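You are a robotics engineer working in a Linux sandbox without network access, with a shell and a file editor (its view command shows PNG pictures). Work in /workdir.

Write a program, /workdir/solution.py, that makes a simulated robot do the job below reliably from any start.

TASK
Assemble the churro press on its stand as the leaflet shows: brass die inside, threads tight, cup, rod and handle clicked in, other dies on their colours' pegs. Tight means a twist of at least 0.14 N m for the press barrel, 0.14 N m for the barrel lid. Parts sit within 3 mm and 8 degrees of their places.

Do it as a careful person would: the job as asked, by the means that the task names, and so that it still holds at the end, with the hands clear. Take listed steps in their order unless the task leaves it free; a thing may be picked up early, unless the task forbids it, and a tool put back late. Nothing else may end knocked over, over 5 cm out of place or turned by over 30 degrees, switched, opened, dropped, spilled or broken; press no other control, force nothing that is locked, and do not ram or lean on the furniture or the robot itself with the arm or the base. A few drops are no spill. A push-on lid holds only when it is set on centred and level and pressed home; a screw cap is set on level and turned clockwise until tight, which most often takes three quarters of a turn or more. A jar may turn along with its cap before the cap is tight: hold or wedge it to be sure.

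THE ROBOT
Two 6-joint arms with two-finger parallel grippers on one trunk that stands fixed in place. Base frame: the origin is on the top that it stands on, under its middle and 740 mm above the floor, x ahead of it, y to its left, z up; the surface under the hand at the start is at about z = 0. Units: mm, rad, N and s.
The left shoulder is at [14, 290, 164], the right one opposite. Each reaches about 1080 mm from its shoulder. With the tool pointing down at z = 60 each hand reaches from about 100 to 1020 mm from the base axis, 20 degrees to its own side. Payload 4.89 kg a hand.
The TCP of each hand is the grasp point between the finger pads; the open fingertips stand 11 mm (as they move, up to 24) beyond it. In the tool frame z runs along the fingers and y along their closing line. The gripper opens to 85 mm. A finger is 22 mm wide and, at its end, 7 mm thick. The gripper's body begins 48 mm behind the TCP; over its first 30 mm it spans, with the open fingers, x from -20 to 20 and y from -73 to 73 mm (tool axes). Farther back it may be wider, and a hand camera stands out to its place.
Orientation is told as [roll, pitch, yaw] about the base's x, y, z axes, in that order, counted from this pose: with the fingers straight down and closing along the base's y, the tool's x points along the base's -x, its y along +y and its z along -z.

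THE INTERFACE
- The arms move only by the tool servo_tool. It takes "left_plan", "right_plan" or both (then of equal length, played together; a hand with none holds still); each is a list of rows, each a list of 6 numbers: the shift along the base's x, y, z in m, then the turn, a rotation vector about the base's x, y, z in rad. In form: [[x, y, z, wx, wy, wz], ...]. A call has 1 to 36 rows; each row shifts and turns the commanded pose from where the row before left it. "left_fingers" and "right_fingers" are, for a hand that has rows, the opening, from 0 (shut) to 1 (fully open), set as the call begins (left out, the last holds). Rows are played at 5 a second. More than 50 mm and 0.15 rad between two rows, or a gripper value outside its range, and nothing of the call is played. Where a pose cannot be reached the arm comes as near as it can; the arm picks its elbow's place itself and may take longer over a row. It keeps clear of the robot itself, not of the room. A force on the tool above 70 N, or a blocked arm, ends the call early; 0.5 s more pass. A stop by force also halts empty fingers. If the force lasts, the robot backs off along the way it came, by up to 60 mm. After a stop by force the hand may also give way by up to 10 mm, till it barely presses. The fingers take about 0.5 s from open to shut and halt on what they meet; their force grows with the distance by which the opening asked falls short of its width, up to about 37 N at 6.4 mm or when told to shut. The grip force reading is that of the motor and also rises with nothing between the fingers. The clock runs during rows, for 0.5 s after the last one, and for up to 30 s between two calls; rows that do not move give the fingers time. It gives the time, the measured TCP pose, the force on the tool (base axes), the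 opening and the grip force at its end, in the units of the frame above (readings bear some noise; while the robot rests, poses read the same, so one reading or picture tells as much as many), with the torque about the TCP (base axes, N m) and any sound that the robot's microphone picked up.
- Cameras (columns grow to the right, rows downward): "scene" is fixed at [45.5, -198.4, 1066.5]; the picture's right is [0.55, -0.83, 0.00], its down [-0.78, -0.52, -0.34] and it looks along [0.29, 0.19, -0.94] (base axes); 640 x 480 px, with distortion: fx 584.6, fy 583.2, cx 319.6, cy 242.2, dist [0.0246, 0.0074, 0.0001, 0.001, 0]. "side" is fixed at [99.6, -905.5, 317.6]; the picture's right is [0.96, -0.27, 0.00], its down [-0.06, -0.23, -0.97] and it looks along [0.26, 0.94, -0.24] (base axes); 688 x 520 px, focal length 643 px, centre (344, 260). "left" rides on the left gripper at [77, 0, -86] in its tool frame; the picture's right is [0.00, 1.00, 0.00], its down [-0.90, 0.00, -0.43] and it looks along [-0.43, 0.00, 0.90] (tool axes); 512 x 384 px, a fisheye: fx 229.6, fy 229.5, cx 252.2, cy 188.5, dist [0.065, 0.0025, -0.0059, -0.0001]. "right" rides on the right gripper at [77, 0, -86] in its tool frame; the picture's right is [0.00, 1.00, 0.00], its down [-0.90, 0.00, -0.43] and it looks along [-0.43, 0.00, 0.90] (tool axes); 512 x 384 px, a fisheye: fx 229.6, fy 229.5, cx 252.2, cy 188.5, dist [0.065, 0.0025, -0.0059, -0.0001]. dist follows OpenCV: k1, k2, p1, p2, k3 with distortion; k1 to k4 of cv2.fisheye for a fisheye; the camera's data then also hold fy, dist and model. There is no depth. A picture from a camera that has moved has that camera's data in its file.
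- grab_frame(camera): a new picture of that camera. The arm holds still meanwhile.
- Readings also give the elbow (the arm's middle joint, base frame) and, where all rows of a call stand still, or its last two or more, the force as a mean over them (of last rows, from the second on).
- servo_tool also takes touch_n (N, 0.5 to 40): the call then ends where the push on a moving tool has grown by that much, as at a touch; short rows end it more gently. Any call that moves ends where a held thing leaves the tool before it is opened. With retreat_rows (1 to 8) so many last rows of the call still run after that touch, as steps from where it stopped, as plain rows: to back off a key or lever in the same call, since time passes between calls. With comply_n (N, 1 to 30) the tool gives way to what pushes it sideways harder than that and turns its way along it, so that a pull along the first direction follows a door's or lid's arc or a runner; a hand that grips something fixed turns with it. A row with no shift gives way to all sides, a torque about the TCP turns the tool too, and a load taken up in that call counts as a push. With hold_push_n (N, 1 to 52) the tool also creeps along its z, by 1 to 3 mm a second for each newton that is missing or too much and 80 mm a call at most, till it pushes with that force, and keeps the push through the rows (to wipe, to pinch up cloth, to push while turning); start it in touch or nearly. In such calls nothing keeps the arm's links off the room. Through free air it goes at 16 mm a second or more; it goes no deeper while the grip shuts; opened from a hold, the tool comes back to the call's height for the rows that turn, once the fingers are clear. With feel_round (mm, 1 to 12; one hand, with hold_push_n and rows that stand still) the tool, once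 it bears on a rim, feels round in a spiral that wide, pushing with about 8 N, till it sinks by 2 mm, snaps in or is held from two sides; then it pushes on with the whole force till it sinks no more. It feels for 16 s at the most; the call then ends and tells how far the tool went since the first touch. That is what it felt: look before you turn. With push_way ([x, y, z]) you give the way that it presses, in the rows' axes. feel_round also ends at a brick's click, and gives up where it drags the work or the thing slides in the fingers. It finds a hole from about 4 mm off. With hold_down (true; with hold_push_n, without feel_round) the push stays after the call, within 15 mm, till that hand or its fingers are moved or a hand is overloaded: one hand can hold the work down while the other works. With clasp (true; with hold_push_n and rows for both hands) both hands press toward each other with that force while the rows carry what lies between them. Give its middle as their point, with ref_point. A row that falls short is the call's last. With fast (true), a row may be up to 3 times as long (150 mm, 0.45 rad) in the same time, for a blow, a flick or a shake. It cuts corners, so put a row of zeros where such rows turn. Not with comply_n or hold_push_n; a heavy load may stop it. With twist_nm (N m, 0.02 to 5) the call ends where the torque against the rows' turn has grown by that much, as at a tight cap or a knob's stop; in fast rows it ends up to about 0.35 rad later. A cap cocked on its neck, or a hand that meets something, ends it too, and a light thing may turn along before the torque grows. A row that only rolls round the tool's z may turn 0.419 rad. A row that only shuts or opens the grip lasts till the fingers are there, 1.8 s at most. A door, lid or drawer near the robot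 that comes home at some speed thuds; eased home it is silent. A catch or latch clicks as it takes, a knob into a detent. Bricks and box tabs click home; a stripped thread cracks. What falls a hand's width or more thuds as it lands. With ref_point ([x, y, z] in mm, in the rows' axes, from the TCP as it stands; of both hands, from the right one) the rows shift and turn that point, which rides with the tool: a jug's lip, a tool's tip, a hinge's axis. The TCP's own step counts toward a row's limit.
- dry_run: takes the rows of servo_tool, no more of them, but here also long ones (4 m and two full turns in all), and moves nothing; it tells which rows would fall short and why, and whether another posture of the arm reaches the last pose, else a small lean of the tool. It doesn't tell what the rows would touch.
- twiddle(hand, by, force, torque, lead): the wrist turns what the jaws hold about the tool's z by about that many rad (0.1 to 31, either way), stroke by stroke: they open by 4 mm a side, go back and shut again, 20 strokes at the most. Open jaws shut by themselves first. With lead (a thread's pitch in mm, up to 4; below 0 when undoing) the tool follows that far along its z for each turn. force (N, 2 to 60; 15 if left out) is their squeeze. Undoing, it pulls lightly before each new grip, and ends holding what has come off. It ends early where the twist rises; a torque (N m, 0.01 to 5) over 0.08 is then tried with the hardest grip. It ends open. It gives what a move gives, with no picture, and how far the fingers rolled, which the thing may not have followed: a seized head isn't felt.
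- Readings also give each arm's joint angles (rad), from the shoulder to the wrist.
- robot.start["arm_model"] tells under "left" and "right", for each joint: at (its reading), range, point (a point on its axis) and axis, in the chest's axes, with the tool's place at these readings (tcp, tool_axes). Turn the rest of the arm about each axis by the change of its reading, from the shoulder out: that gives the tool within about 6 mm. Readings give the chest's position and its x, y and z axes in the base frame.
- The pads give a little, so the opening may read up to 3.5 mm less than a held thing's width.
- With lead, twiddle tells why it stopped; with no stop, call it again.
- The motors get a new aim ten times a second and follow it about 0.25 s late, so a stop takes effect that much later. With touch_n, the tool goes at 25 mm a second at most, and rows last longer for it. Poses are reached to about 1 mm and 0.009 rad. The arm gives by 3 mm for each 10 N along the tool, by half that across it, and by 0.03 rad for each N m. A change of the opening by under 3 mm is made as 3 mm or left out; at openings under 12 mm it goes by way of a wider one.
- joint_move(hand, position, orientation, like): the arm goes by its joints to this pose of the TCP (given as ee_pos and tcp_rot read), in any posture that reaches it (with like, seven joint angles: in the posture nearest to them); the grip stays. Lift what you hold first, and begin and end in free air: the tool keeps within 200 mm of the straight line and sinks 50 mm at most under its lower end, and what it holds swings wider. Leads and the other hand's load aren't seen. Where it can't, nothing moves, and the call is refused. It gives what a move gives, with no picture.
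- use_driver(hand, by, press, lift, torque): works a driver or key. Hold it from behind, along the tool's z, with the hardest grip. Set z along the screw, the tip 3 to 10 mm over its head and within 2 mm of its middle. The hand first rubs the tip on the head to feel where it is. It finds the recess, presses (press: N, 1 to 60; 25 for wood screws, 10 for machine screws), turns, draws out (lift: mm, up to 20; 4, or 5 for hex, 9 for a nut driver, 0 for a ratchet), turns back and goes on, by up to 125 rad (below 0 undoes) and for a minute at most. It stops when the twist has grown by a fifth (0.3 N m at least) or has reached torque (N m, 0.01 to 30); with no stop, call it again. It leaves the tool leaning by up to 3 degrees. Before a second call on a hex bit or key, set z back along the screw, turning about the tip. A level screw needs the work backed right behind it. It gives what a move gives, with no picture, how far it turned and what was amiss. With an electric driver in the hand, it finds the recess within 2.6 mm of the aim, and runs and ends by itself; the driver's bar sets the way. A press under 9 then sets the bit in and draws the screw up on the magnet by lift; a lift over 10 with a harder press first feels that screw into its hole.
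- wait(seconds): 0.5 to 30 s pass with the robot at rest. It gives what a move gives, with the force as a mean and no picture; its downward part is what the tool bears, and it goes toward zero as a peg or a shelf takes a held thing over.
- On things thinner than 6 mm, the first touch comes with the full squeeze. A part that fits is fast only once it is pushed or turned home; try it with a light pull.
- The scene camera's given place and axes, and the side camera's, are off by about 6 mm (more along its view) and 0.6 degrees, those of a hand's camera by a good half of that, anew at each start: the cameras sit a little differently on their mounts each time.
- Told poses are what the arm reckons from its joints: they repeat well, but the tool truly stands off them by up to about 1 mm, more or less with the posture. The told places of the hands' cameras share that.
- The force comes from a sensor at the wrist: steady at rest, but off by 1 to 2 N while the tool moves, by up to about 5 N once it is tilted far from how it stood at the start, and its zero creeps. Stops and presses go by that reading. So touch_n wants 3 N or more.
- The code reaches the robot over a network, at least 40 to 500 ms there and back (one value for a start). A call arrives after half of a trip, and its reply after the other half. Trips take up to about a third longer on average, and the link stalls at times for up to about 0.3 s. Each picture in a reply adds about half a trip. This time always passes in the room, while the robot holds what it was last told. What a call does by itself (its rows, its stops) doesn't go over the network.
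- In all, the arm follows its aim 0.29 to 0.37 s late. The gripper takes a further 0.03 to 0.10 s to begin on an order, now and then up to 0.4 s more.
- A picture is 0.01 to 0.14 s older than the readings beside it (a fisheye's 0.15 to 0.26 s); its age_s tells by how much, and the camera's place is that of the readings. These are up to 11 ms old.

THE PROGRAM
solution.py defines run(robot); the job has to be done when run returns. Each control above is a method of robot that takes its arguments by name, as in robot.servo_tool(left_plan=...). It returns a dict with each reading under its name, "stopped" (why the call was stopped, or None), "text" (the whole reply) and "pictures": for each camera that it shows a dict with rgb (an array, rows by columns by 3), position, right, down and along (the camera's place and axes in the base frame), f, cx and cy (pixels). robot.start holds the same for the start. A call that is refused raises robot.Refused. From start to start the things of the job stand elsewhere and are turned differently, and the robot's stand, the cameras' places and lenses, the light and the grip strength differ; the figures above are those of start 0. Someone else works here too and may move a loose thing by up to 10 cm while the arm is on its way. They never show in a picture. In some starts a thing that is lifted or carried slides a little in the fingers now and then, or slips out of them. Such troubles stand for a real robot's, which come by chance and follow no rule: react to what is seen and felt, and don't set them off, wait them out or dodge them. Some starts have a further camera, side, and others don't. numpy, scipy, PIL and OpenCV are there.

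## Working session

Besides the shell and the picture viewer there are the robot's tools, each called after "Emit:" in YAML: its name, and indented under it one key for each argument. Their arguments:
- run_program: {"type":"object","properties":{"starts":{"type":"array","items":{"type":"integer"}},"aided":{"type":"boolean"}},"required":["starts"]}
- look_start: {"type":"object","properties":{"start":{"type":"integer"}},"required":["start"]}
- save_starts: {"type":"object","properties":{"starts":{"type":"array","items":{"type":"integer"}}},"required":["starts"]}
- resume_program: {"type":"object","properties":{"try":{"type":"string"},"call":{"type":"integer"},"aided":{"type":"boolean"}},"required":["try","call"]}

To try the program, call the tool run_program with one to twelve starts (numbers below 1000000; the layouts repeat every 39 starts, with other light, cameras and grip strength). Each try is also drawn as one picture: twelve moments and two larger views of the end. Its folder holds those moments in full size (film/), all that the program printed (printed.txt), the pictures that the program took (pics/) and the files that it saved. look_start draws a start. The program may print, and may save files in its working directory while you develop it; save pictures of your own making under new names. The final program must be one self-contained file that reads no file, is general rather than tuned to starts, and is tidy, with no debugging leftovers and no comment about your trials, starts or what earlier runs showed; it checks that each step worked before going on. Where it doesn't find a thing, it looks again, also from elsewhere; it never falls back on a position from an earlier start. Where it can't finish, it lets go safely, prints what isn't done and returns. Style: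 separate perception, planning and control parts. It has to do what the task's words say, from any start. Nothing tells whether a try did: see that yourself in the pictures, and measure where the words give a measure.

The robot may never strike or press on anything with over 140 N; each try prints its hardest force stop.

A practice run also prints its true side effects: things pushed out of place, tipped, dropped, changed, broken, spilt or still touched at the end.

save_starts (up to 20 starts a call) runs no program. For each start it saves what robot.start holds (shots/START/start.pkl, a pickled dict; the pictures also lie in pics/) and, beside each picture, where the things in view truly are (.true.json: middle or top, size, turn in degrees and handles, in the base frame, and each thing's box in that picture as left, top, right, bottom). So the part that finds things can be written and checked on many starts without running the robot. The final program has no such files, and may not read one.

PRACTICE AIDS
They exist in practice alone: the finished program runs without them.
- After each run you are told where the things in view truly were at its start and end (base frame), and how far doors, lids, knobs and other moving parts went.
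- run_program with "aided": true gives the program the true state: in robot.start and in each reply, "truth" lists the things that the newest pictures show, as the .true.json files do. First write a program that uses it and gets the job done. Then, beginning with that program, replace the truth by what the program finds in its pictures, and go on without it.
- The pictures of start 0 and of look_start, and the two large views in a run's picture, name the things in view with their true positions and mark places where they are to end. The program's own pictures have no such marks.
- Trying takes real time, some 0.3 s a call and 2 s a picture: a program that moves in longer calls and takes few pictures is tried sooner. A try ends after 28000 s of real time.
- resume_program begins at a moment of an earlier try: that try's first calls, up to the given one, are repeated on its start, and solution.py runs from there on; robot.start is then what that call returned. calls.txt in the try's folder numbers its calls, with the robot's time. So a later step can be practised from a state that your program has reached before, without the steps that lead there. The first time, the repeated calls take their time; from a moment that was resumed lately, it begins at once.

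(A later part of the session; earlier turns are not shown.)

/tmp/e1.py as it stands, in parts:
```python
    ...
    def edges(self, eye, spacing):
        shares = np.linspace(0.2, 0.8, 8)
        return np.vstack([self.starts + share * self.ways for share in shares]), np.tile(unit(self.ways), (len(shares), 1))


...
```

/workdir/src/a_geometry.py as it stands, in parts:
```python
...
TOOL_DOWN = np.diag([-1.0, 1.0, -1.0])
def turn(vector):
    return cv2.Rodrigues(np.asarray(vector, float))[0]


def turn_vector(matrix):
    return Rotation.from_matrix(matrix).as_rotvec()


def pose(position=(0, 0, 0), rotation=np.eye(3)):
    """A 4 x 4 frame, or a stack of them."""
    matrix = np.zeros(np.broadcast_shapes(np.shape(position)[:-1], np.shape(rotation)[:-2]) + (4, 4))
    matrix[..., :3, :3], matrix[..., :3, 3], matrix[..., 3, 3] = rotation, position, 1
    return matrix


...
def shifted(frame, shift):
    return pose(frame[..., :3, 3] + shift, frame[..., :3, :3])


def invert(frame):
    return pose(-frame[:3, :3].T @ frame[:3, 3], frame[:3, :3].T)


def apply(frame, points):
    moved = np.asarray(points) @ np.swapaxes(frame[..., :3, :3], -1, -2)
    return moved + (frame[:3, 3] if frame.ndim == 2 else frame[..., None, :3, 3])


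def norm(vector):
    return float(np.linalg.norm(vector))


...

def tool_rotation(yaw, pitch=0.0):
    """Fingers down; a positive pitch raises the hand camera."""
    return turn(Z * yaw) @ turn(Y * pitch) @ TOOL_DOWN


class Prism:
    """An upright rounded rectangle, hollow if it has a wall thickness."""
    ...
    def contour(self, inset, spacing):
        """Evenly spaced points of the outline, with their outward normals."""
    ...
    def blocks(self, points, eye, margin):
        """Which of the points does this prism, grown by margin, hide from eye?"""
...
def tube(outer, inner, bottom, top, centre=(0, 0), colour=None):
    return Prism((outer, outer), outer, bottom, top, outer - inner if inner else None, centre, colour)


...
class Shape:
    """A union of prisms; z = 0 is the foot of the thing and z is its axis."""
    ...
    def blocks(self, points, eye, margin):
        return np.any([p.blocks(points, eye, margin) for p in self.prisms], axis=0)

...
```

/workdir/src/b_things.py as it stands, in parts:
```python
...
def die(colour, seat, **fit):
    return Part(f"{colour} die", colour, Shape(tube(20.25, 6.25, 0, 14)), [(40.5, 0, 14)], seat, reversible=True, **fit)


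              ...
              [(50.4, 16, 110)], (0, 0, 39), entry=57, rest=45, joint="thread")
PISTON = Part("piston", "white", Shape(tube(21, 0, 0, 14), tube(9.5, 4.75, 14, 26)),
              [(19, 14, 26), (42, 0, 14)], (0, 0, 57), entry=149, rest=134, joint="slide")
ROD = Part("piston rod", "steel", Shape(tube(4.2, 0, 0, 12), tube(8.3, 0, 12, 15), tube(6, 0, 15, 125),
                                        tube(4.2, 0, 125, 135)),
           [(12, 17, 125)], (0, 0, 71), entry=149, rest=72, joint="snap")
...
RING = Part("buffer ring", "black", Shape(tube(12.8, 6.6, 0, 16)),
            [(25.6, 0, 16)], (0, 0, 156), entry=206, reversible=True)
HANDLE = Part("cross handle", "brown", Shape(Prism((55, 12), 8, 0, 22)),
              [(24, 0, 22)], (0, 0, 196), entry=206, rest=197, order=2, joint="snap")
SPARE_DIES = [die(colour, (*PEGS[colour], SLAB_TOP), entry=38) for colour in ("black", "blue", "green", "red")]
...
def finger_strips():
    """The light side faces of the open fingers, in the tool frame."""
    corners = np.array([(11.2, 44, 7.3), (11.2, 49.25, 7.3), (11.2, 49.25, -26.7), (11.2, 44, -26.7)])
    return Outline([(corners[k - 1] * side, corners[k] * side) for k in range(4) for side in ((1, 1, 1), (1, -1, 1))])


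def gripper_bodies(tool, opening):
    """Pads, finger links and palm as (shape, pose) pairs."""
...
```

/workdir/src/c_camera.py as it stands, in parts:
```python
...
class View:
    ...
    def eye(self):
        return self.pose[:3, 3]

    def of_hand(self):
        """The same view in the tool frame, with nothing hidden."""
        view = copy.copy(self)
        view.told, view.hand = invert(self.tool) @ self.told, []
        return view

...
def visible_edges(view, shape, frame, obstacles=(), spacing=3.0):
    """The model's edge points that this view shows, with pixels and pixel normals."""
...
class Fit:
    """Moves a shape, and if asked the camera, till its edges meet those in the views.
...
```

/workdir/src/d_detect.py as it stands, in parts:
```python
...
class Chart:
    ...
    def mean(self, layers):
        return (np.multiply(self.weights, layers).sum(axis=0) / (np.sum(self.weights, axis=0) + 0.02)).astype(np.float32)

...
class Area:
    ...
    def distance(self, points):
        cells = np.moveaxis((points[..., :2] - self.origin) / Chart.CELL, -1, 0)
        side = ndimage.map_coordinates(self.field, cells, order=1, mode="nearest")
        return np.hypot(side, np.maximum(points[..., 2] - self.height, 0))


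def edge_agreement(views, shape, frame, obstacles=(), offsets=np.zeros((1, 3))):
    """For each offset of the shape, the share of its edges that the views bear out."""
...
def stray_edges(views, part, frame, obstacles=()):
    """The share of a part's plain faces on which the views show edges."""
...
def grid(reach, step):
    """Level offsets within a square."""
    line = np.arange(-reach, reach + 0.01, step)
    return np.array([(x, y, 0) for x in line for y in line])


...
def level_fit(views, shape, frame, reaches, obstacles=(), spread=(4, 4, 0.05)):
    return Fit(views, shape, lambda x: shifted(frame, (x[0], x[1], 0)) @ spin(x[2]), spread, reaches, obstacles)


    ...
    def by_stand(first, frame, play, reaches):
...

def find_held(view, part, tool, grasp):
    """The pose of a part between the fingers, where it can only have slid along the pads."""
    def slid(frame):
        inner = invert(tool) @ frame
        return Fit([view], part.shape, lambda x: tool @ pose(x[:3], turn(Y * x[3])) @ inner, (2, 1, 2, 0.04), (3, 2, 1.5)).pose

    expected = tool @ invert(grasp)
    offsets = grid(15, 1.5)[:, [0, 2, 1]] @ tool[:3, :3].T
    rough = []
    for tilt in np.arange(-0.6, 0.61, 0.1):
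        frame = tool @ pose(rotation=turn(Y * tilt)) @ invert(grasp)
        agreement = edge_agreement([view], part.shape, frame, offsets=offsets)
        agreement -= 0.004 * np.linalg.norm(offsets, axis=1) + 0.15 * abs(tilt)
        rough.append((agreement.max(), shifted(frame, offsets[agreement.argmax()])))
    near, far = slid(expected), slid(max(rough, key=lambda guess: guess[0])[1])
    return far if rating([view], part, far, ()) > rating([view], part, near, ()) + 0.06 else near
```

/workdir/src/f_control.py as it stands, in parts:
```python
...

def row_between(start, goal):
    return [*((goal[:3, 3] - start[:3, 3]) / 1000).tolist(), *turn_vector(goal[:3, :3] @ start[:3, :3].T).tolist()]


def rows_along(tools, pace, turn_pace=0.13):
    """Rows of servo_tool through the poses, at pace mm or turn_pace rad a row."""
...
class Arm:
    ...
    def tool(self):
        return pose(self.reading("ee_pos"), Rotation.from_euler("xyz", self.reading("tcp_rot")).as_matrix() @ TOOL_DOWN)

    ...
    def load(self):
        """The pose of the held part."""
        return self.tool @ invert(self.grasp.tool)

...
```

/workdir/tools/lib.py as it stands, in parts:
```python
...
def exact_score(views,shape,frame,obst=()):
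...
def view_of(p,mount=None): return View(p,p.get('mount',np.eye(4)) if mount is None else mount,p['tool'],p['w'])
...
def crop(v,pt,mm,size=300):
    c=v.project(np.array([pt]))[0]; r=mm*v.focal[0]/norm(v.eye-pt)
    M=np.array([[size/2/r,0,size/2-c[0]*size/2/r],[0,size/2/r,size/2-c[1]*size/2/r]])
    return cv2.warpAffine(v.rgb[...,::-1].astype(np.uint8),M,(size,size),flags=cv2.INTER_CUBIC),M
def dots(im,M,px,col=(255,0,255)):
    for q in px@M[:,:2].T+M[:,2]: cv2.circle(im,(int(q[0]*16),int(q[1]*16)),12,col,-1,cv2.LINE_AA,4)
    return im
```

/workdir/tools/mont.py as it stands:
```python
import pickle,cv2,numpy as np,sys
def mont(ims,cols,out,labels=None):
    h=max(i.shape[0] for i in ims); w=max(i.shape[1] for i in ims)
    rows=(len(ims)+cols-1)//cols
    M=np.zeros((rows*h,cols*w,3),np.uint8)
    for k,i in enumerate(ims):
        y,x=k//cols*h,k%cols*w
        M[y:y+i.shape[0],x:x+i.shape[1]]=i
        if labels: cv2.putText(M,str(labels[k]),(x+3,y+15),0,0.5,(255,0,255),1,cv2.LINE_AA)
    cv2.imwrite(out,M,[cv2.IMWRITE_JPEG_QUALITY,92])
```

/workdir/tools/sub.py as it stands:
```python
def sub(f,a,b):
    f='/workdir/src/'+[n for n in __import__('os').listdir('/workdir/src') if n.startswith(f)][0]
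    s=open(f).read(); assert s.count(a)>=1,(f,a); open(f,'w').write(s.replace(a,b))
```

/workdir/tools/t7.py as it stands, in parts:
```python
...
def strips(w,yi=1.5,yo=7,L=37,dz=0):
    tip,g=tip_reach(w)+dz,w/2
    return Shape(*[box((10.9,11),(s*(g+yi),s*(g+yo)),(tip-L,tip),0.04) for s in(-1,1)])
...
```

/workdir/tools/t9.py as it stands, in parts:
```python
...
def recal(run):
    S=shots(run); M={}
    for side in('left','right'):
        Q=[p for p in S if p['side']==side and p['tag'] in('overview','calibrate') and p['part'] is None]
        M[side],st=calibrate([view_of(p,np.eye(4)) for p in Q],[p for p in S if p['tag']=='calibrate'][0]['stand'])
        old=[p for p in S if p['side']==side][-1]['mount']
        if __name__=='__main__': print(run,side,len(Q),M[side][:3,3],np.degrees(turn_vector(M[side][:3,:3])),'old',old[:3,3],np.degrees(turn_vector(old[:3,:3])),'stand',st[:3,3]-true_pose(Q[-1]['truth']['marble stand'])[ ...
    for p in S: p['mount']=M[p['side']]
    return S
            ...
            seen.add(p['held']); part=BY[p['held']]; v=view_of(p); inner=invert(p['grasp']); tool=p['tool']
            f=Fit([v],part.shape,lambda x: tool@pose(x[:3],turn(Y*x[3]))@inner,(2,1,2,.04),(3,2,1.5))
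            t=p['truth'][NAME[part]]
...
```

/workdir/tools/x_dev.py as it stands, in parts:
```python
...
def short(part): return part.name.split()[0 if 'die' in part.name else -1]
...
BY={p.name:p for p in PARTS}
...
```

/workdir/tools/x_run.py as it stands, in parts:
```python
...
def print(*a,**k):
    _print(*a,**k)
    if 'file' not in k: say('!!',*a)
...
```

```bash
cd /workdir; cat > /tmp/e2.py <<'E'
import sys; sys.path.insert(0,'/workdir/tools')
from sub import sub
sub('c_','''        axes = np.column_stack([picture[k] for k in ("right", "down", "along")])
        self.told = pose(picture["position"], Rotation.from_matrix(axes).as_matrix())
        self.pose = self.told @ mount
        self.tool, self.hand = tool, gripper_bodies(tool, opening)
''','''        self.tool, self.pose, self.hand = tool, tool @ mount, gripper_bodies(tool, opening)
''')
sub('c_','''        view.told, view.hand = invert(self.tool) @ self.told, []
''','''        view.tool, view.hand = pose(), []
''')
sub('c_','''view.told @ self.mount(x)''','''view.tool @ self.mount(x)''')
sub('c_','''    place(x) gives the shape's pose and mount(x) the camera's correction for the
    unknowns x,''','''    place(x) gives the shape's pose and mount(x) the camera's pose on the tool for
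    the unknowns x,''')
sub('c_','''class View:''','''def told_pose(picture):
    axes = np.column_stack([picture[k] for k in ("right", "down", "along")])
    return pose(picture["position"], Rotation.from_matrix(axes).as_matrix())


class View:''')
sub('d_','''def calibrate(views, stand):
    """The correction of one hand camera's mount and the stand's pose, from views of the stand and the open fingers."""''',
'''def calibrate(views, told, stand):
    """A camera's true pose on its tool and the stand's pose, from its views of the stand and of the open fingers."""''')
sub('d_','''            return first @ pose(pivot + x[4:7], turn(x[7:])) @ pose(-pivot)

        pivot = apply(invert(views[0].told @ first) @ views[0].tool, 11 * X - 10 * Z)
''','''            return pose(pivot + x[4:7], turn(x[7:])) @ pose(-pivot) @ first

''')
sub('d_','''    rough, stand = by_stand(np.eye(4), stand, 4, (10, 7, 5, 3, 2))
    fit = Fit([view.of_hand() for view in views], finger_strips(), lambda x: pose(), (2, 2, 2), (5, 3, 2, 1.5, 1.5),
              mount=lambda x: rough @ pose(x))
    return by_stand(rough @ pose(fit.x),''','''    strips = finger_strips()
    pivot = strips.starts.mean(axis=0)
    rough, stand = by_stand(told, stand, 4, (10, 7, 5, 3, 2))
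    fit = Fit([view.of_hand() for view in views], strips, lambda x: pose(), (2, 2, 2), (5, 3, 2, 1.5, 1.5),
              mount=lambda x: shifted(rough, x))
    return by_stand(shifted(rough, fit.x),''')
sub('f_','''        self.mount = np.eye(4)
''','''        self.mount = invert(self.tool) @ told_pose(link.readings["pictures"][side])
''')
sub('g_','''calibrate(views, self.scene.stand)''','''calibrate(views, arm.mount, self.scene.stand)''')
E
python3 /tmp/e2.py
python3 - <<'E'
import re
s=open('/workdir/tools/t9.py').read()
s=s.replace("M[side],st=calibrate([view_of(p,np.eye(4)) for p in Q],","told=invert(Q[0]['tool'])@told_pose(Q[0]); M[side],st=calibrate([view_of(p,told) for p in Q],told,")
s=s.replace("M[side][:3,3],np.degrees(turn_vector(M[side][:3,:3])),'old',old[:3,3],np.degrees(turn_vector(old[:3,:3])),","M[side][:3,3]-told[:3,3],np.degrees(turn_vector(M[side][:3,:3]@told[:3,:3].T)),")
s=s.replace("(2,1,2,.04)","(2,1,2,.1)")
open('/workdir/tools/t9.py','w').write(s)
E
cd tools; python3 t9.py | cut -c1-120; python3 - <<'E'
import pickle,numpy as np
exec(open('/workdir/tools/lib.py').read())
A=[]
for n in range(29):
    S=pickle.load(open(f'/workdir/shots/{n}/start.pkl','rb'))
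    for s in('left','right'):
        t=pose(S[s+'_ee_pos'],Rotation.from_euler('xyz',S[s+'_tcp_rot']).as_matrix()@TOOL_DOWN); p=S['pictures'][s]
        A.append([*(invert(t)@told_pose(p))[:3,3],p['f'],p.get('model')=='fisheye',len(p['dist'])])
print(np.min(A,0),np.max(A,0))
E
```

```text
018_start0 left 8 [4.61 3.58 1.62] [-0.12 -0.1   0.08] stand [ 0.77  0.04 -0.51]
018_start0 right 8 [ 1.9  -0.89 -1.65] [-0.16 -0.17  0.07] stand [ 0.8 -0.5 -0.1]
   l cup     grasp y 0.0 slid [-0.25 -0.22  0.74] -0.5 true tilt 0 sup 0.53 rating 0.52
   l brass   grasp y -0.4 slid [ 0.45 -0.13  0.01] 1.3 true tilt 0 sup 0.82 rating 0.59
   r barrel  grasp y -0.4 slid [ 0.56 -0.04 -0.59] 0.4 true tilt 1 sup 0.67 rating 0.52
   r piston  grasp y -0.2 slid [-1.19 -0.04  0.17] -3.4 true tilt 0 sup 0.73 rating 0.21
   r rod     grasp y 0.8 slid [-1.18  0.23 -0.33] -0.7 true tilt 0 sup 0.63 rating 0.09
   r lid     grasp y -0.5 slid [-0.99  0.15 -0.6 ] 0.2 true tilt 0 sup 0.6 rating 0.51
   r ring    grasp y 0.8 slid [-1.16  0.06  0.43] -4.2 true tilt 1 sup 0.65 rating 0.47
   l black   grasp y -0.9 slid [ 0.13 -0.08  0.47] 1.4 true tilt 0 sup 0.7 rating 0.47
   l blue    grasp y 0.6 slid [-0.39 -0.09  1.43] -0.8 true tilt 0 sup 0.83 rating 0.65
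   l green   grasp y -0.2 slid [-0.53 -0.03  1.17] 1.0 true tilt 1 sup 0.8 rating 0.52
   l red     grasp y -0.6 slid [-0.87 -0.18  1.16] 0.0 true tilt 0 sup 0.9 rating 0.65
018_start1 left 8 [1.08 0.05 5.3 ] [-0.04  0.35 -0.2 ] stand [ 0.32  0.08 -0.51]
018_start1 right 8 [-0.35 -0.1  -0.04] [-0.22  0.16 -0.15] stand [0.06 0.49 0.15]
   l cup     grasp y -0.5 slid [ 0.43 -0.21  0.32] -0.0 true tilt 0 sup 0.51 rating 0.52
   l brass   grasp y -0.0 slid [ 0.38 -0.11 -0.45] 2.1 true tilt 0 sup 0.72 rating 0.55
   r barrel  grasp y 0.1 slid [ 0.19 -0.16  0.48] 0.7 true tilt 1 sup 0.55 rating 0.45
   r piston  grasp y 0.1 slid [-0.35 -0.07  0.06] -2.5 true tilt 0 sup 0.75 rating 0.25
   r rod     grasp y -0.2 slid [-0.67  0.08  0.71] -0.5 true tilt 0 sup 0.61 rating 0.19
   r lid     grasp y -0.0 slid [ 0.43 -0.04 -0.07] 1.4 true tilt 1 sup 0.66 rating 0.56
   r ring    grasp y -0.1 slid [-0.54  0.05  1.01] -2.0 true tilt 2 sup 0.69 rating 0.51
   r handle  grasp y 0.5 slid [-0.34  0.02  4.03] -1.2 true tilt 0 sup 0.85 rating 0.71
   l black   grasp y 0.0 slid [-0.93 -0.06  0.51] 0.8 true tilt 0 sup 0.67 rating 0.48
   l blue    grasp y 0.0 slid [-0.79 -0.1   0.41] 0.3 true tilt 0 sup 0.81 rating 0.55
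   l green   grasp y -0.2 slid [-0.77  0.    1.24] -1.0 true tilt 0 sup 0.82 rating 0.6
   l red     grasp y 0.5 slid [-1.3  -0.12  0.84] -0.4 true tilt 0 sup 0.98 rating 0.76
018_start4 left 8 [-0.59  1.46 -0.34] [-0.11 -0.24  0.25] stand [ 0.19 -0.66  0.21]
018_start4 right 8 [-0.4  -0.42  2.08] [0.21 0.02 0.01] stand [-0.75 -0.08  0.14]
   l cup     grasp y -0.0 slid [-0.77 -0.18  0.32] -0.8 true tilt 0 sup 0.56 rating 0.54
   l brass   grasp y 0.0 slid [-0.46 -0.   -0.82] -6.0 true tilt 10 sup 0.67 rating 0.53
   r barrel  grasp y 0.1 slid [0.45 0.02 0.45] -0.2 true tilt 1 sup 0.64 rating 0.54
   r piston  grasp y -0.6 slid [-0.36  0.01 -0.32] -3.5 true tilt 1 sup 0.7 rating 0.31
   r rod     grasp y -0.2 slid [-0.01 -0.21 -0.09] -0.5 true tilt 0 sup 0.73 rating 0.14
   r lid     grasp y -0.8 slid [-0.53 -0.52 -0.08] 0.0 true tilt 7 sup 0.43 rating 0.41
   r ring    grasp y -0.2 slid [ 0.41 -0.22 -0.54] -4.4 true tilt 0 sup 0.63 rating 0.48
   l handle  grasp y -0.1 slid [0.21 0.39 2.23] -0.6 true tilt 0 sup 0.7 rating 0.42
   l black   grasp y 0.3 slid [-0.63 -0.02  0.66] 1.1 true tilt 0 sup 0.71 rating 0.49
   r blue    grasp y -0.4 slid [-0.25 -0.16  1.02] -1.0 true tilt 1 sup 0.74 rating 0.57
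   l green   grasp y 0.1 slid [-1.51  0.09  0.54] 0.4 true tilt 0 sup 0.72 rating 0.51
   l red     grasp y 0.2 slid [-1.37 -0.1   0.95] 0.1 true tilt 0 sup 1.0 rating 0.75
[ 75.53  -0.8  -86.6  229.6    1.     4.  ] [ 77.77   0.9  -84.75 229.6    1.     4.  ]
```

```bash
cd /workdir; cat > tools/t11.py <<'E'
from t9 import *
ims=[]
S=recal('018_start1'); seen=set()
for p in S:
    if p['tag']=='hover' and p['held'] not in seen and p['held'] in('piston','buffer ring','cross handle','piston rod','nozzle cup','barrel lid'):
        seen.add(p['held']); part=BY[p['held']]; v=view_of(p); inner=invert(p['grasp']); inner[1,3]-=apply(inner,part.shape.middle)[1]; F=p['tool']@inner
        v.rgb=255*(v.rgb/255)**0.7
        im,M=crop(v,apply(F,part.shape.middle+(Z*25 if part is ROD else 0)),{PISTON:28,RING:20,HANDLE:62,ROD:60}.get(part,40),400)
        ims.append(dots(im,M,visible_edges(v,part.shape,F,spacing=5)[1]))
cv2.imwrite('/workdir/view/a.jpg',np.vstack([np.hstack(ims[:3]),np.hstack(ims[3:6])]))
E
cd tools; python3 t11.py
```

```text
(no output)
```

View /workdir/view/a.jpg

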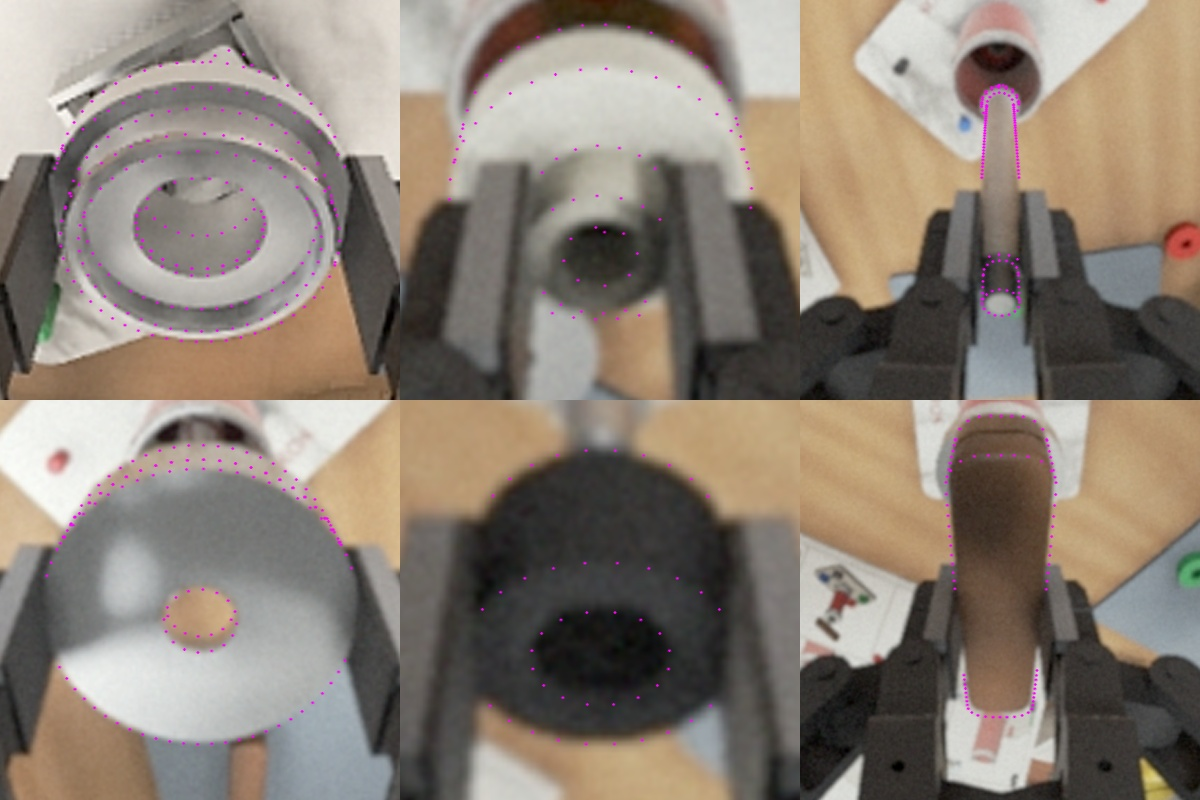

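```bash
cd /workdir; cat > /tmp/e3.py <<'E'
import sys; sys.path.insert(0,'/workdir/tools')
from sub import sub
sub('a_','''    """An upright rounded rectangle, hollow if it has a wall thickness."""

    def __init__(self, half, corner, bottom, top, wall=None, centre=(0, 0), colour=None):
        self.half, self.corner = np.array(half, float), corner
''','''    """An upright rounded rectangle, hollow if it has a wall thickness; its outer rims are set back by bevel."""

    def __init__(self, half, corner, bottom, top, wall=None, centre=(0, 0), colour=None, bevel=0.0):
        self.half, self.corner, self.bevel = np.array(half, float), corner, bevel
''')
sub('a_','''self.centre + shift[:2], self.colour)''','''self.centre + shift[:2], self.colour, self.bevel)''')
sub('a_','''        return (np.hypot(np.maximum(side, 0), np.maximum(face, 0))
                + np.minimum(np.maximum(side, face), 0))
''','''        sharp = np.hypot(np.maximum(side, 0), np.maximum(face, 0)) + np.minimum(np.maximum(side, face), 0)
        return np.maximum(sharp, (side + face + 2 * self.bevel) / np.sqrt(2)) if self.bevel else sharp
''')
sub('a_','''        for inset in (0, self.wall) if self.wall else (0,):
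            flat, normals = self.contour(inset, spacing)
            for height in (self.bottom, self.top):
''','''        for inset in (self.bevel, self.wall) if self.wall else (self.bevel,):
            flat, normals = self.contour(inset, spacing)
            for height in (self.bottom + self.bevel, self.top - self.bevel):
''')
sub('a_','''        seen = ~self.blocks(points, eye, -0.15)
        return points[seen], tangents[seen]
''','''        across = np.cross(tangents, Z)
        filled = sum(self.distance(points + 0.1 * (a * across + b * Z)) < -0.01 for a in (-1, 1) for b in (-1, 1))
        seen = (filled % 2 == 1) | (tangents[:, 2] != 0)
        seen[seen] = ~self.blocks(points[seen], eye, -0.15)
        return points[seen], tangents[seen]
''')
sub('a_','''        """Points on the outer walls."""''','''        """Points on the outer walls."""''')
sub('a_','''    def edges(self, eye, spacing):
        parts = [''','''    def edges(self, eye, spacing):
        """Points and tangents of the edges seen from eye, without the seams where prisms meet flush."""
        parts = [''')
sub('a_','''    """An upright rounded rectangle, hollow if it has a wall thickness; its outer rims are set back by bevel."""''','''    """An upright rounded rectangle, either hollow with a wall thickness or solid with its rims set back by bevel."""''')
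sub('b_','''tube(25.2, 22, 98, 110, colour="steel")''','''tube(25.05, 21.85, 98, 110, colour="steel")''')
sub('b_','''Prism((55, 12), 8, 0, 22)''','''Prism((55, 12), 8, 0, 22, bevel=1.5)''')
E
python3 /tmp/e3.py; cat > tools/t12.py <<'E'
from t9 import *
SS={r:recal(r) for r in('018_start0','018_start1','018_start4')}
def handle(L,W,c,b,H): return Shape(Prism((L,W),c,0,H,bevel=b))
def piston(R,h,r,H,hole): return Shape(tube(R,0,0,h),tube(r,hole,h,H))
def ring(R,hole,H): return Shape(tube(R,hole,0,H))
def die_(R,hole,H): return Shape(tube(R,hole,0,H))
for part,make,dims in ((HANDLE,handle,dict(L=55,W=12,c=8,b=1.5,H=22)),(PISTON,piston,dict(R=21,h=14,r=9.5,H=26,hole=4.75)),(RING,ring,dict(R=12.8,hole=6.6,H=16)),(SPARE_DIES[3],die_,dict(R=20.25,hole=6.25,H=14))):
    data=[]
    for r,S in SS.items():
        Q=[p for p in S if p['part']==part.name]
        k=[i for i,p in enumerate(Q) if p['tag']=='confirm']
        if not k: continue
        k=k[0]; c=Q[k]
        if abs(c['loose'][part.name][2,2])<0.999: continue
        vs=[view_of(p) for p in Q[k-2:k+1]]
        F=level_fit(vs,part.shape,c['loose'][part.name],(3,2,1.5),spread=(2,2,.03)).pose
        data.append((vs,F))
        h=Q[k+1]
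        if h['held']==part.name:
            inner=invert(h['grasp']); inner[1,3]-=apply(inner,part.shape.middle)[1]
            v=view_of(h); G=h['tool']@inner
            data.append(([v],Fit([v],part.shape,lambda x: h['tool']@pose((x[0],0,0))@inner,(1,),(2,1.5)).pose))
    for it in range(2):
        for key in dims:
            if key=='H' and part is not PISTON: continue
            c=dims[key]+np.linspace(-1,1,17)*(1.4 if key!='c' else 3)/(it+1)
            s=[sum(exact_score(vs,make(**{**dims,key:max(v,0.01)}),F) for vs,F in data) for v in c]
            dims[key]=round(float(c[int(np.argmax(ndimage.gaussian_filter1d(s,1,mode='nearest')))]),2)
    print(part.name,len(data),dims)
E
cd tools; python3 t12.py
```

```text
cross handle 4 {'L': 54.83, 'W': 12.61, 'c': 9.88, 'b': 1.32, 'H': 22}
piston 4 {'R': 20.65, 'h': 13.12, 'r': 9.32, 'H': 25.73, 'hole': 4.92}
buffer ring 4 {'R': 12.98, 'hole': 4.86, 'H': 16}
red die 6 {'R': 20.07, 'hole': 6.42, 'H': 14}
```

```bash
cd /workdir; cat > /tmp/e4.py <<'E'
import sys; sys.path.insert(0,'/workdir/tools')
from sub import sub
sub('b_','''Prism((55, 12), 8, 0, 22, bevel=1.5)''','''Prism((54.9, 12.2), 9.5, 0, 22, bevel=1.3)''')
sub('b_','''tube(21, 0, 0, 14), tube(9.5, 4.75, 14, 26)''','''tube(20.75, 0, 0, 13.5), tube(9.3, 4.85, 13.5, 26)''')
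sub('b_','''Shape(tube(20.25, 6.25, 0, 14)), [(40.5, 0, 14)]''','''Shape(tube(20.1, 6.3, 0, 14)), [(40.3, 0, 14)]''')
s=open('/workdir/src/d_detect.py').read()
i=s.index('def find_held')
s=s[:i]+'''def find_held(view, part, expected):
    """The pose of a held part: as expected, unless the view shows that it slid or turned between the pads."""
    def moved(frame, x):
        return view.tool @ pose((x[0], 0, x[1]), turn(Y * x[2])) @ invert(view.tool) @ frame

    def fitted(frame):
        frame = Fit([view], part.shape, lambda x: moved(frame, x), (1.5, 1.5, 0.06), (3, 2, 1.5)).pose
        apart = np.linalg.norm(apply(frame, part.skin) - apply(expected, part.skin), axis=1).mean()
        return edge_agreement([view], part.shape, frame)[0] - 0.003 * apart, apart, frame

    offsets = grid(15, 1.5)[:, [0, 2, 1]] @ view.tool[:3, :3].T
    rough = []
    for tilt in np.arange(-0.6, 0.61, 0.04 if part.shape.height > 50 or part.oblong else 0.1):
        frame = moved(expected, (0, 0, tilt))
        agreement = edge_agreement([view], part.shape, frame, offsets=offsets)
        agreement -= 0.003 * np.linalg.norm(offsets, axis=1) + 0.1 * abs(tilt)
        rough.append((agreement.max(), shifted(frame, offsets[agreement.argmax()])))
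    rough.sort(key=lambda guess: -guess[0])
    agreement, apart, frame = max(map(fitted, [expected, *(guess[1] for guess in rough[:3])]), key=lambda fit: fit[0])
    return frame if apart > 1.5 and agreement > edge_agreement([view], part.shape, expected)[0] + 0.08 else expected
'''
open('/workdir/src/d_detect.py','w').write(s)
E
python3 /tmp/e4.py; cat > tools/t13.py <<'E'
from t9 import *
rng=np.random.default_rng(0); R={}
for run in ('018_start0','018_start1','018_start4'):
    S=recal(run); seen=set()
    for p in S:
        if p['tag']=='hover' and p['held'] not in seen and p['held'] not in('green die','blue die'):
            seen.add(p['held']); part=BY[p['held']]; v=view_of(p); inner=invert(p['grasp']); tool=p['tool']; inner[1,3]-=apply(inner,part.shape.middle)[1]
            out=[]
            for d in ((0,0,0),(0,3,0),(2,-6,0),(0,0,.09),(-3,2,-.2)):
                F=find_held(v,part,tool@pose((d[0],0,d[1]),turn(Y*d[2]))@inner)
                G=invert(tool)@F
                e=G[:3,3]-inner[:3,3]; out.append(f"{e[0]:5.1f}{e[2]:5.1f}{np.degrees(turn_vector((G@invert(inner))[:3,:3]))[1]:5.1f}")
            R.setdefault(short(part),[]).append(f"{edge_agreement([v],part.shape,tool@inner)[0]:.2f} |"+' |'.join(out))
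for k,v in R.items():
    for l in v: print(k.ljust(7),l)
E
cd tools; time python3 t13.py
```

```text
cup     0.55 | -0.0 -0.0  0.0 | -1.5  1.7 -1.5 | -1.4  1.5 -1.6 | -1.9  1.9 -2.4 | -3.0  2.7 -3.8
cup     0.55 |  0.0 -0.0 -0.0 | -0.0  0.7 -0.2 |  0.3  0.4 -0.0 | -0.1  0.8 -0.3 | -0.4  1.1 -0.4
cup     0.58 | -0.0 -0.0  0.0 | -1.6  0.8 -1.4 | -1.1  0.5 -0.9 | -1.6  0.8 -1.4 | -1.4  0.7 -1.2
brass   0.56 |  0.0  0.0  0.0 | -0.1  0.7 -0.5 |  0.8 -0.3  0.6 |  2.7 -0.1  5.2 |  0.1  0.6 -0.4
brass   0.54 |  0.0 -0.0 -0.0 | -0.7  0.6-21.3 | -0.4  0.1-21.1 |  0.8 -0.7  1.7 | -0.5  0.2-21.2
brass   0.38 | -0.9 -1.3 -6.3 | -1.5 -2.3-25.1 | -1.4 -2.5-25.5 | -0.9 -1.3 -6.4 | -1.7 -1.8-24.9
barrel  0.51 | -0.0 -0.0 -0.0 |  0.0  3.0 -0.0 |  0.7  0.2  0.7 |  0.9 -0.4  0.8 | -0.8  5.1 -3.2
barrel  0.44 | -0.0 -0.0 -0.0 | -0.0  3.0 -0.0 | -1.4  4.6 -4.6 |  0.9 -0.2  1.1 | -1.3  4.6 -4.3
barrel  0.46 |  0.0 -0.0  0.0 |  0.0  2.2 -2.1 |  0.4  0.6 -0.2 | -0.0  2.3 -2.1 |  0.2  3.1 -1.5
piston  0.48 |  0.0  0.0  0.0 | -1.7  0.9 -1.8 | -1.8  1.7 -0.4 | -1.5  0.5 -1.5 | -1.7  1.5 -0.5
piston  0.57 | -0.0  0.0  0.0 | -0.8  1.0 -1.2 | -0.4 -0.3 -1.8 | -0.6  0.1 -1.7 | -0.8  1.2 -0.8
piston  0.59 | -0.0 -0.0 -0.0 | -1.3  1.6 -1.4 | -0.8  0.3 -1.8 | -0.6 -0.5 -2.3 | -0.5 -0.8 -2.4
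rod     0.34 | -0.0  0.0  0.0 | -2.9  2.5  0.0 |  2.0 -6.0  0.0 | -2.6  1.6 -0.2 | -4.2  7.2  1.8
rod     0.42 |  0.0 -0.0 -0.0 | -0.0  3.0 -0.0 |  2.0 -6.0 -0.0 |  2.8 -8.7  2.6 | -2.0  4.2  1.5
rod     0.39 |  0.0  0.0 -0.0 | -0.0  3.0 -0.0 |  2.0 -6.0 -0.0 | -0.9  1.4 -0.0 | -0.4 -0.3 -0.5
lid     0.41 |  0.0 -0.0  0.0 | -1.4 -0.2 -0.2 | -1.1 -0.5  0.2 | -1.1 -0.4  0.1 | -1.3 -0.3 -0.1
lid     0.64 |  0.0  0.0  0.0 |  0.3  0.3  0.8 |  0.5  0.1  0.9 |  0.5  0.1  0.9 |  0.4  0.2  0.9
lid     0.38 | -0.8  1.9 -5.6 | -0.9  2.1 -5.4 | -0.9  1.9 -5.6 | -1.2  2.4 -5.8 | -1.0  2.2 -5.7
ring    0.43 |  0.0  0.0 -0.0 | -2.3  2.2 -2.0 | -0.6 -0.9 -1.8 | -2.4  2.2 -2.3 | -2.0  0.7 -4.9
ring    0.50 |  0.0  0.0 -0.0 | -1.6  2.2 -1.7 | -1.1  1.5 -1.5 | -1.6  2.2 -1.9 | -2.3  4.0 -0.2
ring    0.41 | -0.0  0.0  0.0 | -0.9  0.1 -5.6 | -1.0  0.2 -5.6 | -0.9  0.0 -5.8 | -0.6 -0.3 -5.6
black   0.45 | -0.0  0.0 -0.0 | -1.2  1.8-22.7 | -0.9  1.4-22.6 | -1.3  1.9-22.8 | -1.2  1.9-22.6
black   0.44 |  0.0 -0.0 -0.0 | -1.1  0.8 -0.2 | -1.5  1.3 -1.0 | -0.9  0.5  0.2 | -0.8  0.4  0.3
black   0.49 |  0.0  0.0  0.0 | -1.6  2.1 -2.3 | -0.4  0.5  0.7 | -0.1  0.1  0.9 | -0.3  0.4  0.8
red     0.64 | -0.0  0.0 -0.0 | -1.0  1.3 -0.4 | -0.7  1.0 -0.2 | -0.4  0.6  0.0 | -0.7  0.9 -0.1
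red     0.68 | -1.5  0.9 -0.9 | -1.5  1.0 -0.9 | -1.5  1.0 -1.0 | -1.5  0.9 -0.9 | -1.9  1.5 -1.3
red     0.71 |  0.0  0.0 -0.0 | -2.5  2.3 -1.2 | -1.5  1.1 -0.5 | -1.5  1.1 -0.5 | -2.0  1.8 -0.9
handle  0.65 |  0.0  0.0 -0.0 |  0.0 -1.8  2.2 |  2.0 -6.0 -0.0 |  2.5 -0.3  5.2 | -0.3 -3.2  0.6
handle  0.44 |  0.0  0.0  0.0 |  2.3 -2.1 -0.7 |  2.3 -2.1 -0.6 | -0.1 -1.8  1.2 | -0.3 -1.7  1.0
real	0m45.492s
user	0m44.824s
sys	0m0.535s
```

```bash
cd /workdir; cat > /tmp/e4.py <<'E'
import sys; sys.path.insert(0,'/workdir/tools')
from sub import sub
s=open('/workdir/src/d_detect.py').read()
i=s.index('def find_held')
s=s[:i]+'''def find_held(view, part, expected):
    """The pose of a held part: as expected, unless the view shows that it slid or turned between the pads."""
    def moved(frame, x):
        return view.tool @ pose((x[0], 0, x[1]), turn(Y * x[2])) @ invert(view.tool) @ frame

    def fitted(frame):
        return Fit([view], part.shape, lambda x: moved(frame, x), (1.5, 1.5, 0.06), (3, 2, 1.5)).pose

    def merit(frame):
        change = row_between(expected, frame)
        support = Fit([view], part.shape, lambda x: frame, (1,), (1.5,)).support
        plain = min(1.0, 1.2 - stray_edges([view], part, frame))
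        return (support + edge_agreement([view], part.shape, frame)[0]) / 2 * plain - 3 * norm(change[:3]) - 0.3 * norm(change[3:])

    offsets = grid(15, 1.5)[:, [0, 2, 1]] @ view.tool[:3, :3].T
    rough = []
    for tilt in np.arange(-0.6, 0.61, 0.04 if part.shape.height > 50 or part.oblong else 0.1):
        frame = moved(expected, (0, 0, tilt))
        agreement = edge_agreement([view], part.shape, frame, offsets=offsets)
        agreement -= 0.004 * np.linalg.norm(offsets, axis=1) + 0.3 * abs(tilt)
        rough.append((agreement.max(), shifted(frame, offsets[agreement.argmax()])))
    rough.sort(key=lambda guess: -guess[0])
    frame = max(map(fitted, [expected, *(guess[1] for guess in rough[:4])]), key=merit)
    apart = np.linalg.norm(apply(frame, part.skin) - apply(expected, part.skin), axis=1).mean()
    return frame if apart > 1.8 and merit(frame) > merit(expected) + 0.06 else expected
'''
open('/workdir/src/d_detect.py','w').write(s)
blk='''def row_between(start, goal):
    return [*((goal[:3, 3] - start[:3, 3]) / 1000).tolist(), *turn_vector(goal[:3, :3] @ start[:3, :3].T).tolist()]


'''
sub('d_','''        change = row_between(expected, frame)
''','')
sub('d_','''        return (support + edge_agreement([view], part.shape, frame)[0]) / 2 * plain - 3 * norm(change[:3]) - 0.3 * norm(change[3:])
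''','''        shift, angle = difference(expected, frame)
        return (support + edge_agreement([view], part.shape, frame)[0]) / 2 * plain - 0.003 * shift - 0.3 * angle
''')
sub('a_','''def tool_rotation(''','''def difference(a, b):
    """The distance and the angle between two frames."""
    return norm(a[:3, 3] - b[:3, 3]), norm(turn_vector(a[:3, :3] @ b[:3, :3].T))


def tool_rotation(''')
E
python3 /tmp/e4.py; cd tools; time python3 t13.py
```

```text
cup     0.55 | -0.0 -0.0  0.0 | -3.3  2.9 -4.2 | -1.4  1.5 -1.6 | -2.4  2.3 -3.1 | -3.0  2.7 -3.8
cup     0.55 |  0.0 -0.0 -0.0 | -0.0  0.7 -0.2 |  0.3  0.4 -0.0 | -0.1  0.8 -0.3 | -3.1  3.0 -5.0
cup     0.58 | -0.0 -0.0  0.0 | -3.1  2.0 -3.4 | -1.1  0.5 -0.9 | -0.9  0.4 -0.6 | -3.2  2.1 -3.6
brass   0.56 |  0.0  0.0  0.0 |  1.1 -0.5  1.7 |  0.8 -0.3  0.6 |  0.3  0.3 -0.2 |  0.1  0.6 -0.4
brass   0.54 |  0.0 -0.0 -0.0 |  0.8 -0.7  1.8 |  0.5 -0.3  1.6 |  2.6 -0.1  5.2 |  0.9 -0.9  1.8
brass   0.38 | -0.9 -1.3 -6.3 | -0.6 -1.7 -6.3 | -0.7 -1.6 -6.3 | -0.9 -1.3 -6.4 | -0.8 -1.4 -6.3
barrel  0.51 | -0.0 -0.0 -0.0 |  0.9 -0.0  1.0 |  0.7  0.2  0.7 |  0.9 -0.4  0.8 |  1.0  0.0  1.1
barrel  0.44 | -0.0 -0.0 -0.0 |  0.7 -0.2  0.8 |  0.2 -1.9 -0.8 |  0.9 -0.2  1.1 | -0.8  5.7 -2.9
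barrel  0.46 |  0.0 -0.0  0.0 |  0.4  0.5 -0.2 |  0.3  0.7 -0.3 |  0.4  0.6 -0.2 |  0.3  0.8 -0.4
piston  0.48 |  0.0  0.0  0.0 | -1.5  0.5 -1.5 | -1.1 -1.4 -3.9 | -1.5  0.5 -1.5 | -1.7  0.4 -2.5
piston  0.57 | -0.0  0.0  0.0 | -0.4 -0.2 -1.8 | -0.4 -0.3 -1.8 | -0.4 -0.2 -1.4 | -0.5 -0.4 -2.4
piston  0.59 | -0.0 -0.0 -0.0 | -0.5 -1.3 -3.5 | -0.2 -2.3 -4.1 | -0.5 -1.4 -3.7 | -0.7 -0.8 -3.2
rod     0.34 | -0.0  0.0  0.0 | -2.9  2.5  0.0 | -2.1 -0.1 -0.6 | -1.6 -2.0 -1.2 | -7.6 12.5 -5.0
rod     0.42 |  0.0 -0.0 -0.0 | -0.0  3.0 -0.0 |  2.0 -6.0 -0.0 | -0.9  0.3  0.4 | -6.4 13.0 -5.1
rod     0.39 |  0.0  0.0 -0.0 | -0.5  0.1 -0.4 |  2.0 -6.0 -0.0 | -0.9  1.4 -0.0 |-27.9 -0.4-11.5
lid     0.41 |  0.0 -0.0  0.0 | -1.4 -0.2 -0.2 | -1.1 -0.5  0.2 | -1.1 -0.4  0.1 | -0.9 -0.7  0.4
lid     0.64 |  0.0  0.0  0.0 |  0.6 -0.0  1.3 |  0.5  0.1  0.9 |  1.9  0.0  5.2 |  0.7 -0.1  1.5
lid     0.38 | -0.8  1.9 -5.6 | -0.9  2.1 -5.4 | -0.9  1.9 -5.6 | -1.2  2.4 -5.8 | -1.0  2.2 -5.7
ring    0.43 |  0.0  0.0 -0.0 | -2.3  1.2 -4.7 | -0.6 -0.9 -1.8 | -3.2  4.9  2.0 | -2.9  3.6 -1.0
ring    0.50 | -1.6  2.2 -1.7 |  0.0  3.0 -0.0 | -1.1  1.5 -1.5 | -1.6  2.2 -1.9 | -1.5  1.8 -3.4
ring    0.41 | -0.0  0.0  0.0 | -0.9  0.1 -5.6 | -1.0  0.2 -5.6 | -0.9  0.0 -5.8 | -0.6 -0.3 -5.6
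black   0.45 | -0.0  0.0 -0.0 |  0.1  0.6  0.2 |  0.8 -0.1  1.3 |  2.3 -0.1  5.2 |  0.2  0.5  0.3
black   0.44 |  0.0 -0.0 -0.0 | -0.8  0.5  0.3 | -0.1 -0.4  1.3 | -0.9  0.5  0.2 | -0.8  0.4  0.3
black   0.49 |  0.0  0.0  0.0 | -0.4  0.5  0.7 | -0.4  0.5  0.7 |  0.0 -0.1  1.4 | -0.3  0.4  0.8
red     0.64 | -0.0  0.0 -0.0 | -0.3  0.5  0.1 | -0.7  1.0 -0.2 | -0.2  0.4  0.2 | -0.7  0.9 -0.1
red     0.68 | -0.0  0.0  0.0 | -1.2  0.6 -0.6 | -0.3 -0.3  0.0 | -0.8  0.2 -0.3 | -1.6  1.1 -1.0
red     0.71 |  0.0  0.0 -0.0 | -1.3  0.8 -0.3 | -0.9  0.4 -0.0 | -0.2 -0.5  0.6 | -1.4  1.0 -0.3
handle  0.65 | -0.5 -2.9  0.7 |  0.0 -1.8  2.2 | -0.4 -3.1  0.7 |  0.1 -2.1  2.5 | -0.3 -3.2  0.6
handle  0.44 |  2.3 -2.1 -0.7 |  2.3 -2.1 -0.7 |  2.3 -2.1 -0.6 |  0.1 -1.9  1.1 |  2.0 -1.7 -0.9
real	0m59.783s
user	0m59.079s
sys	0m0.660s
```

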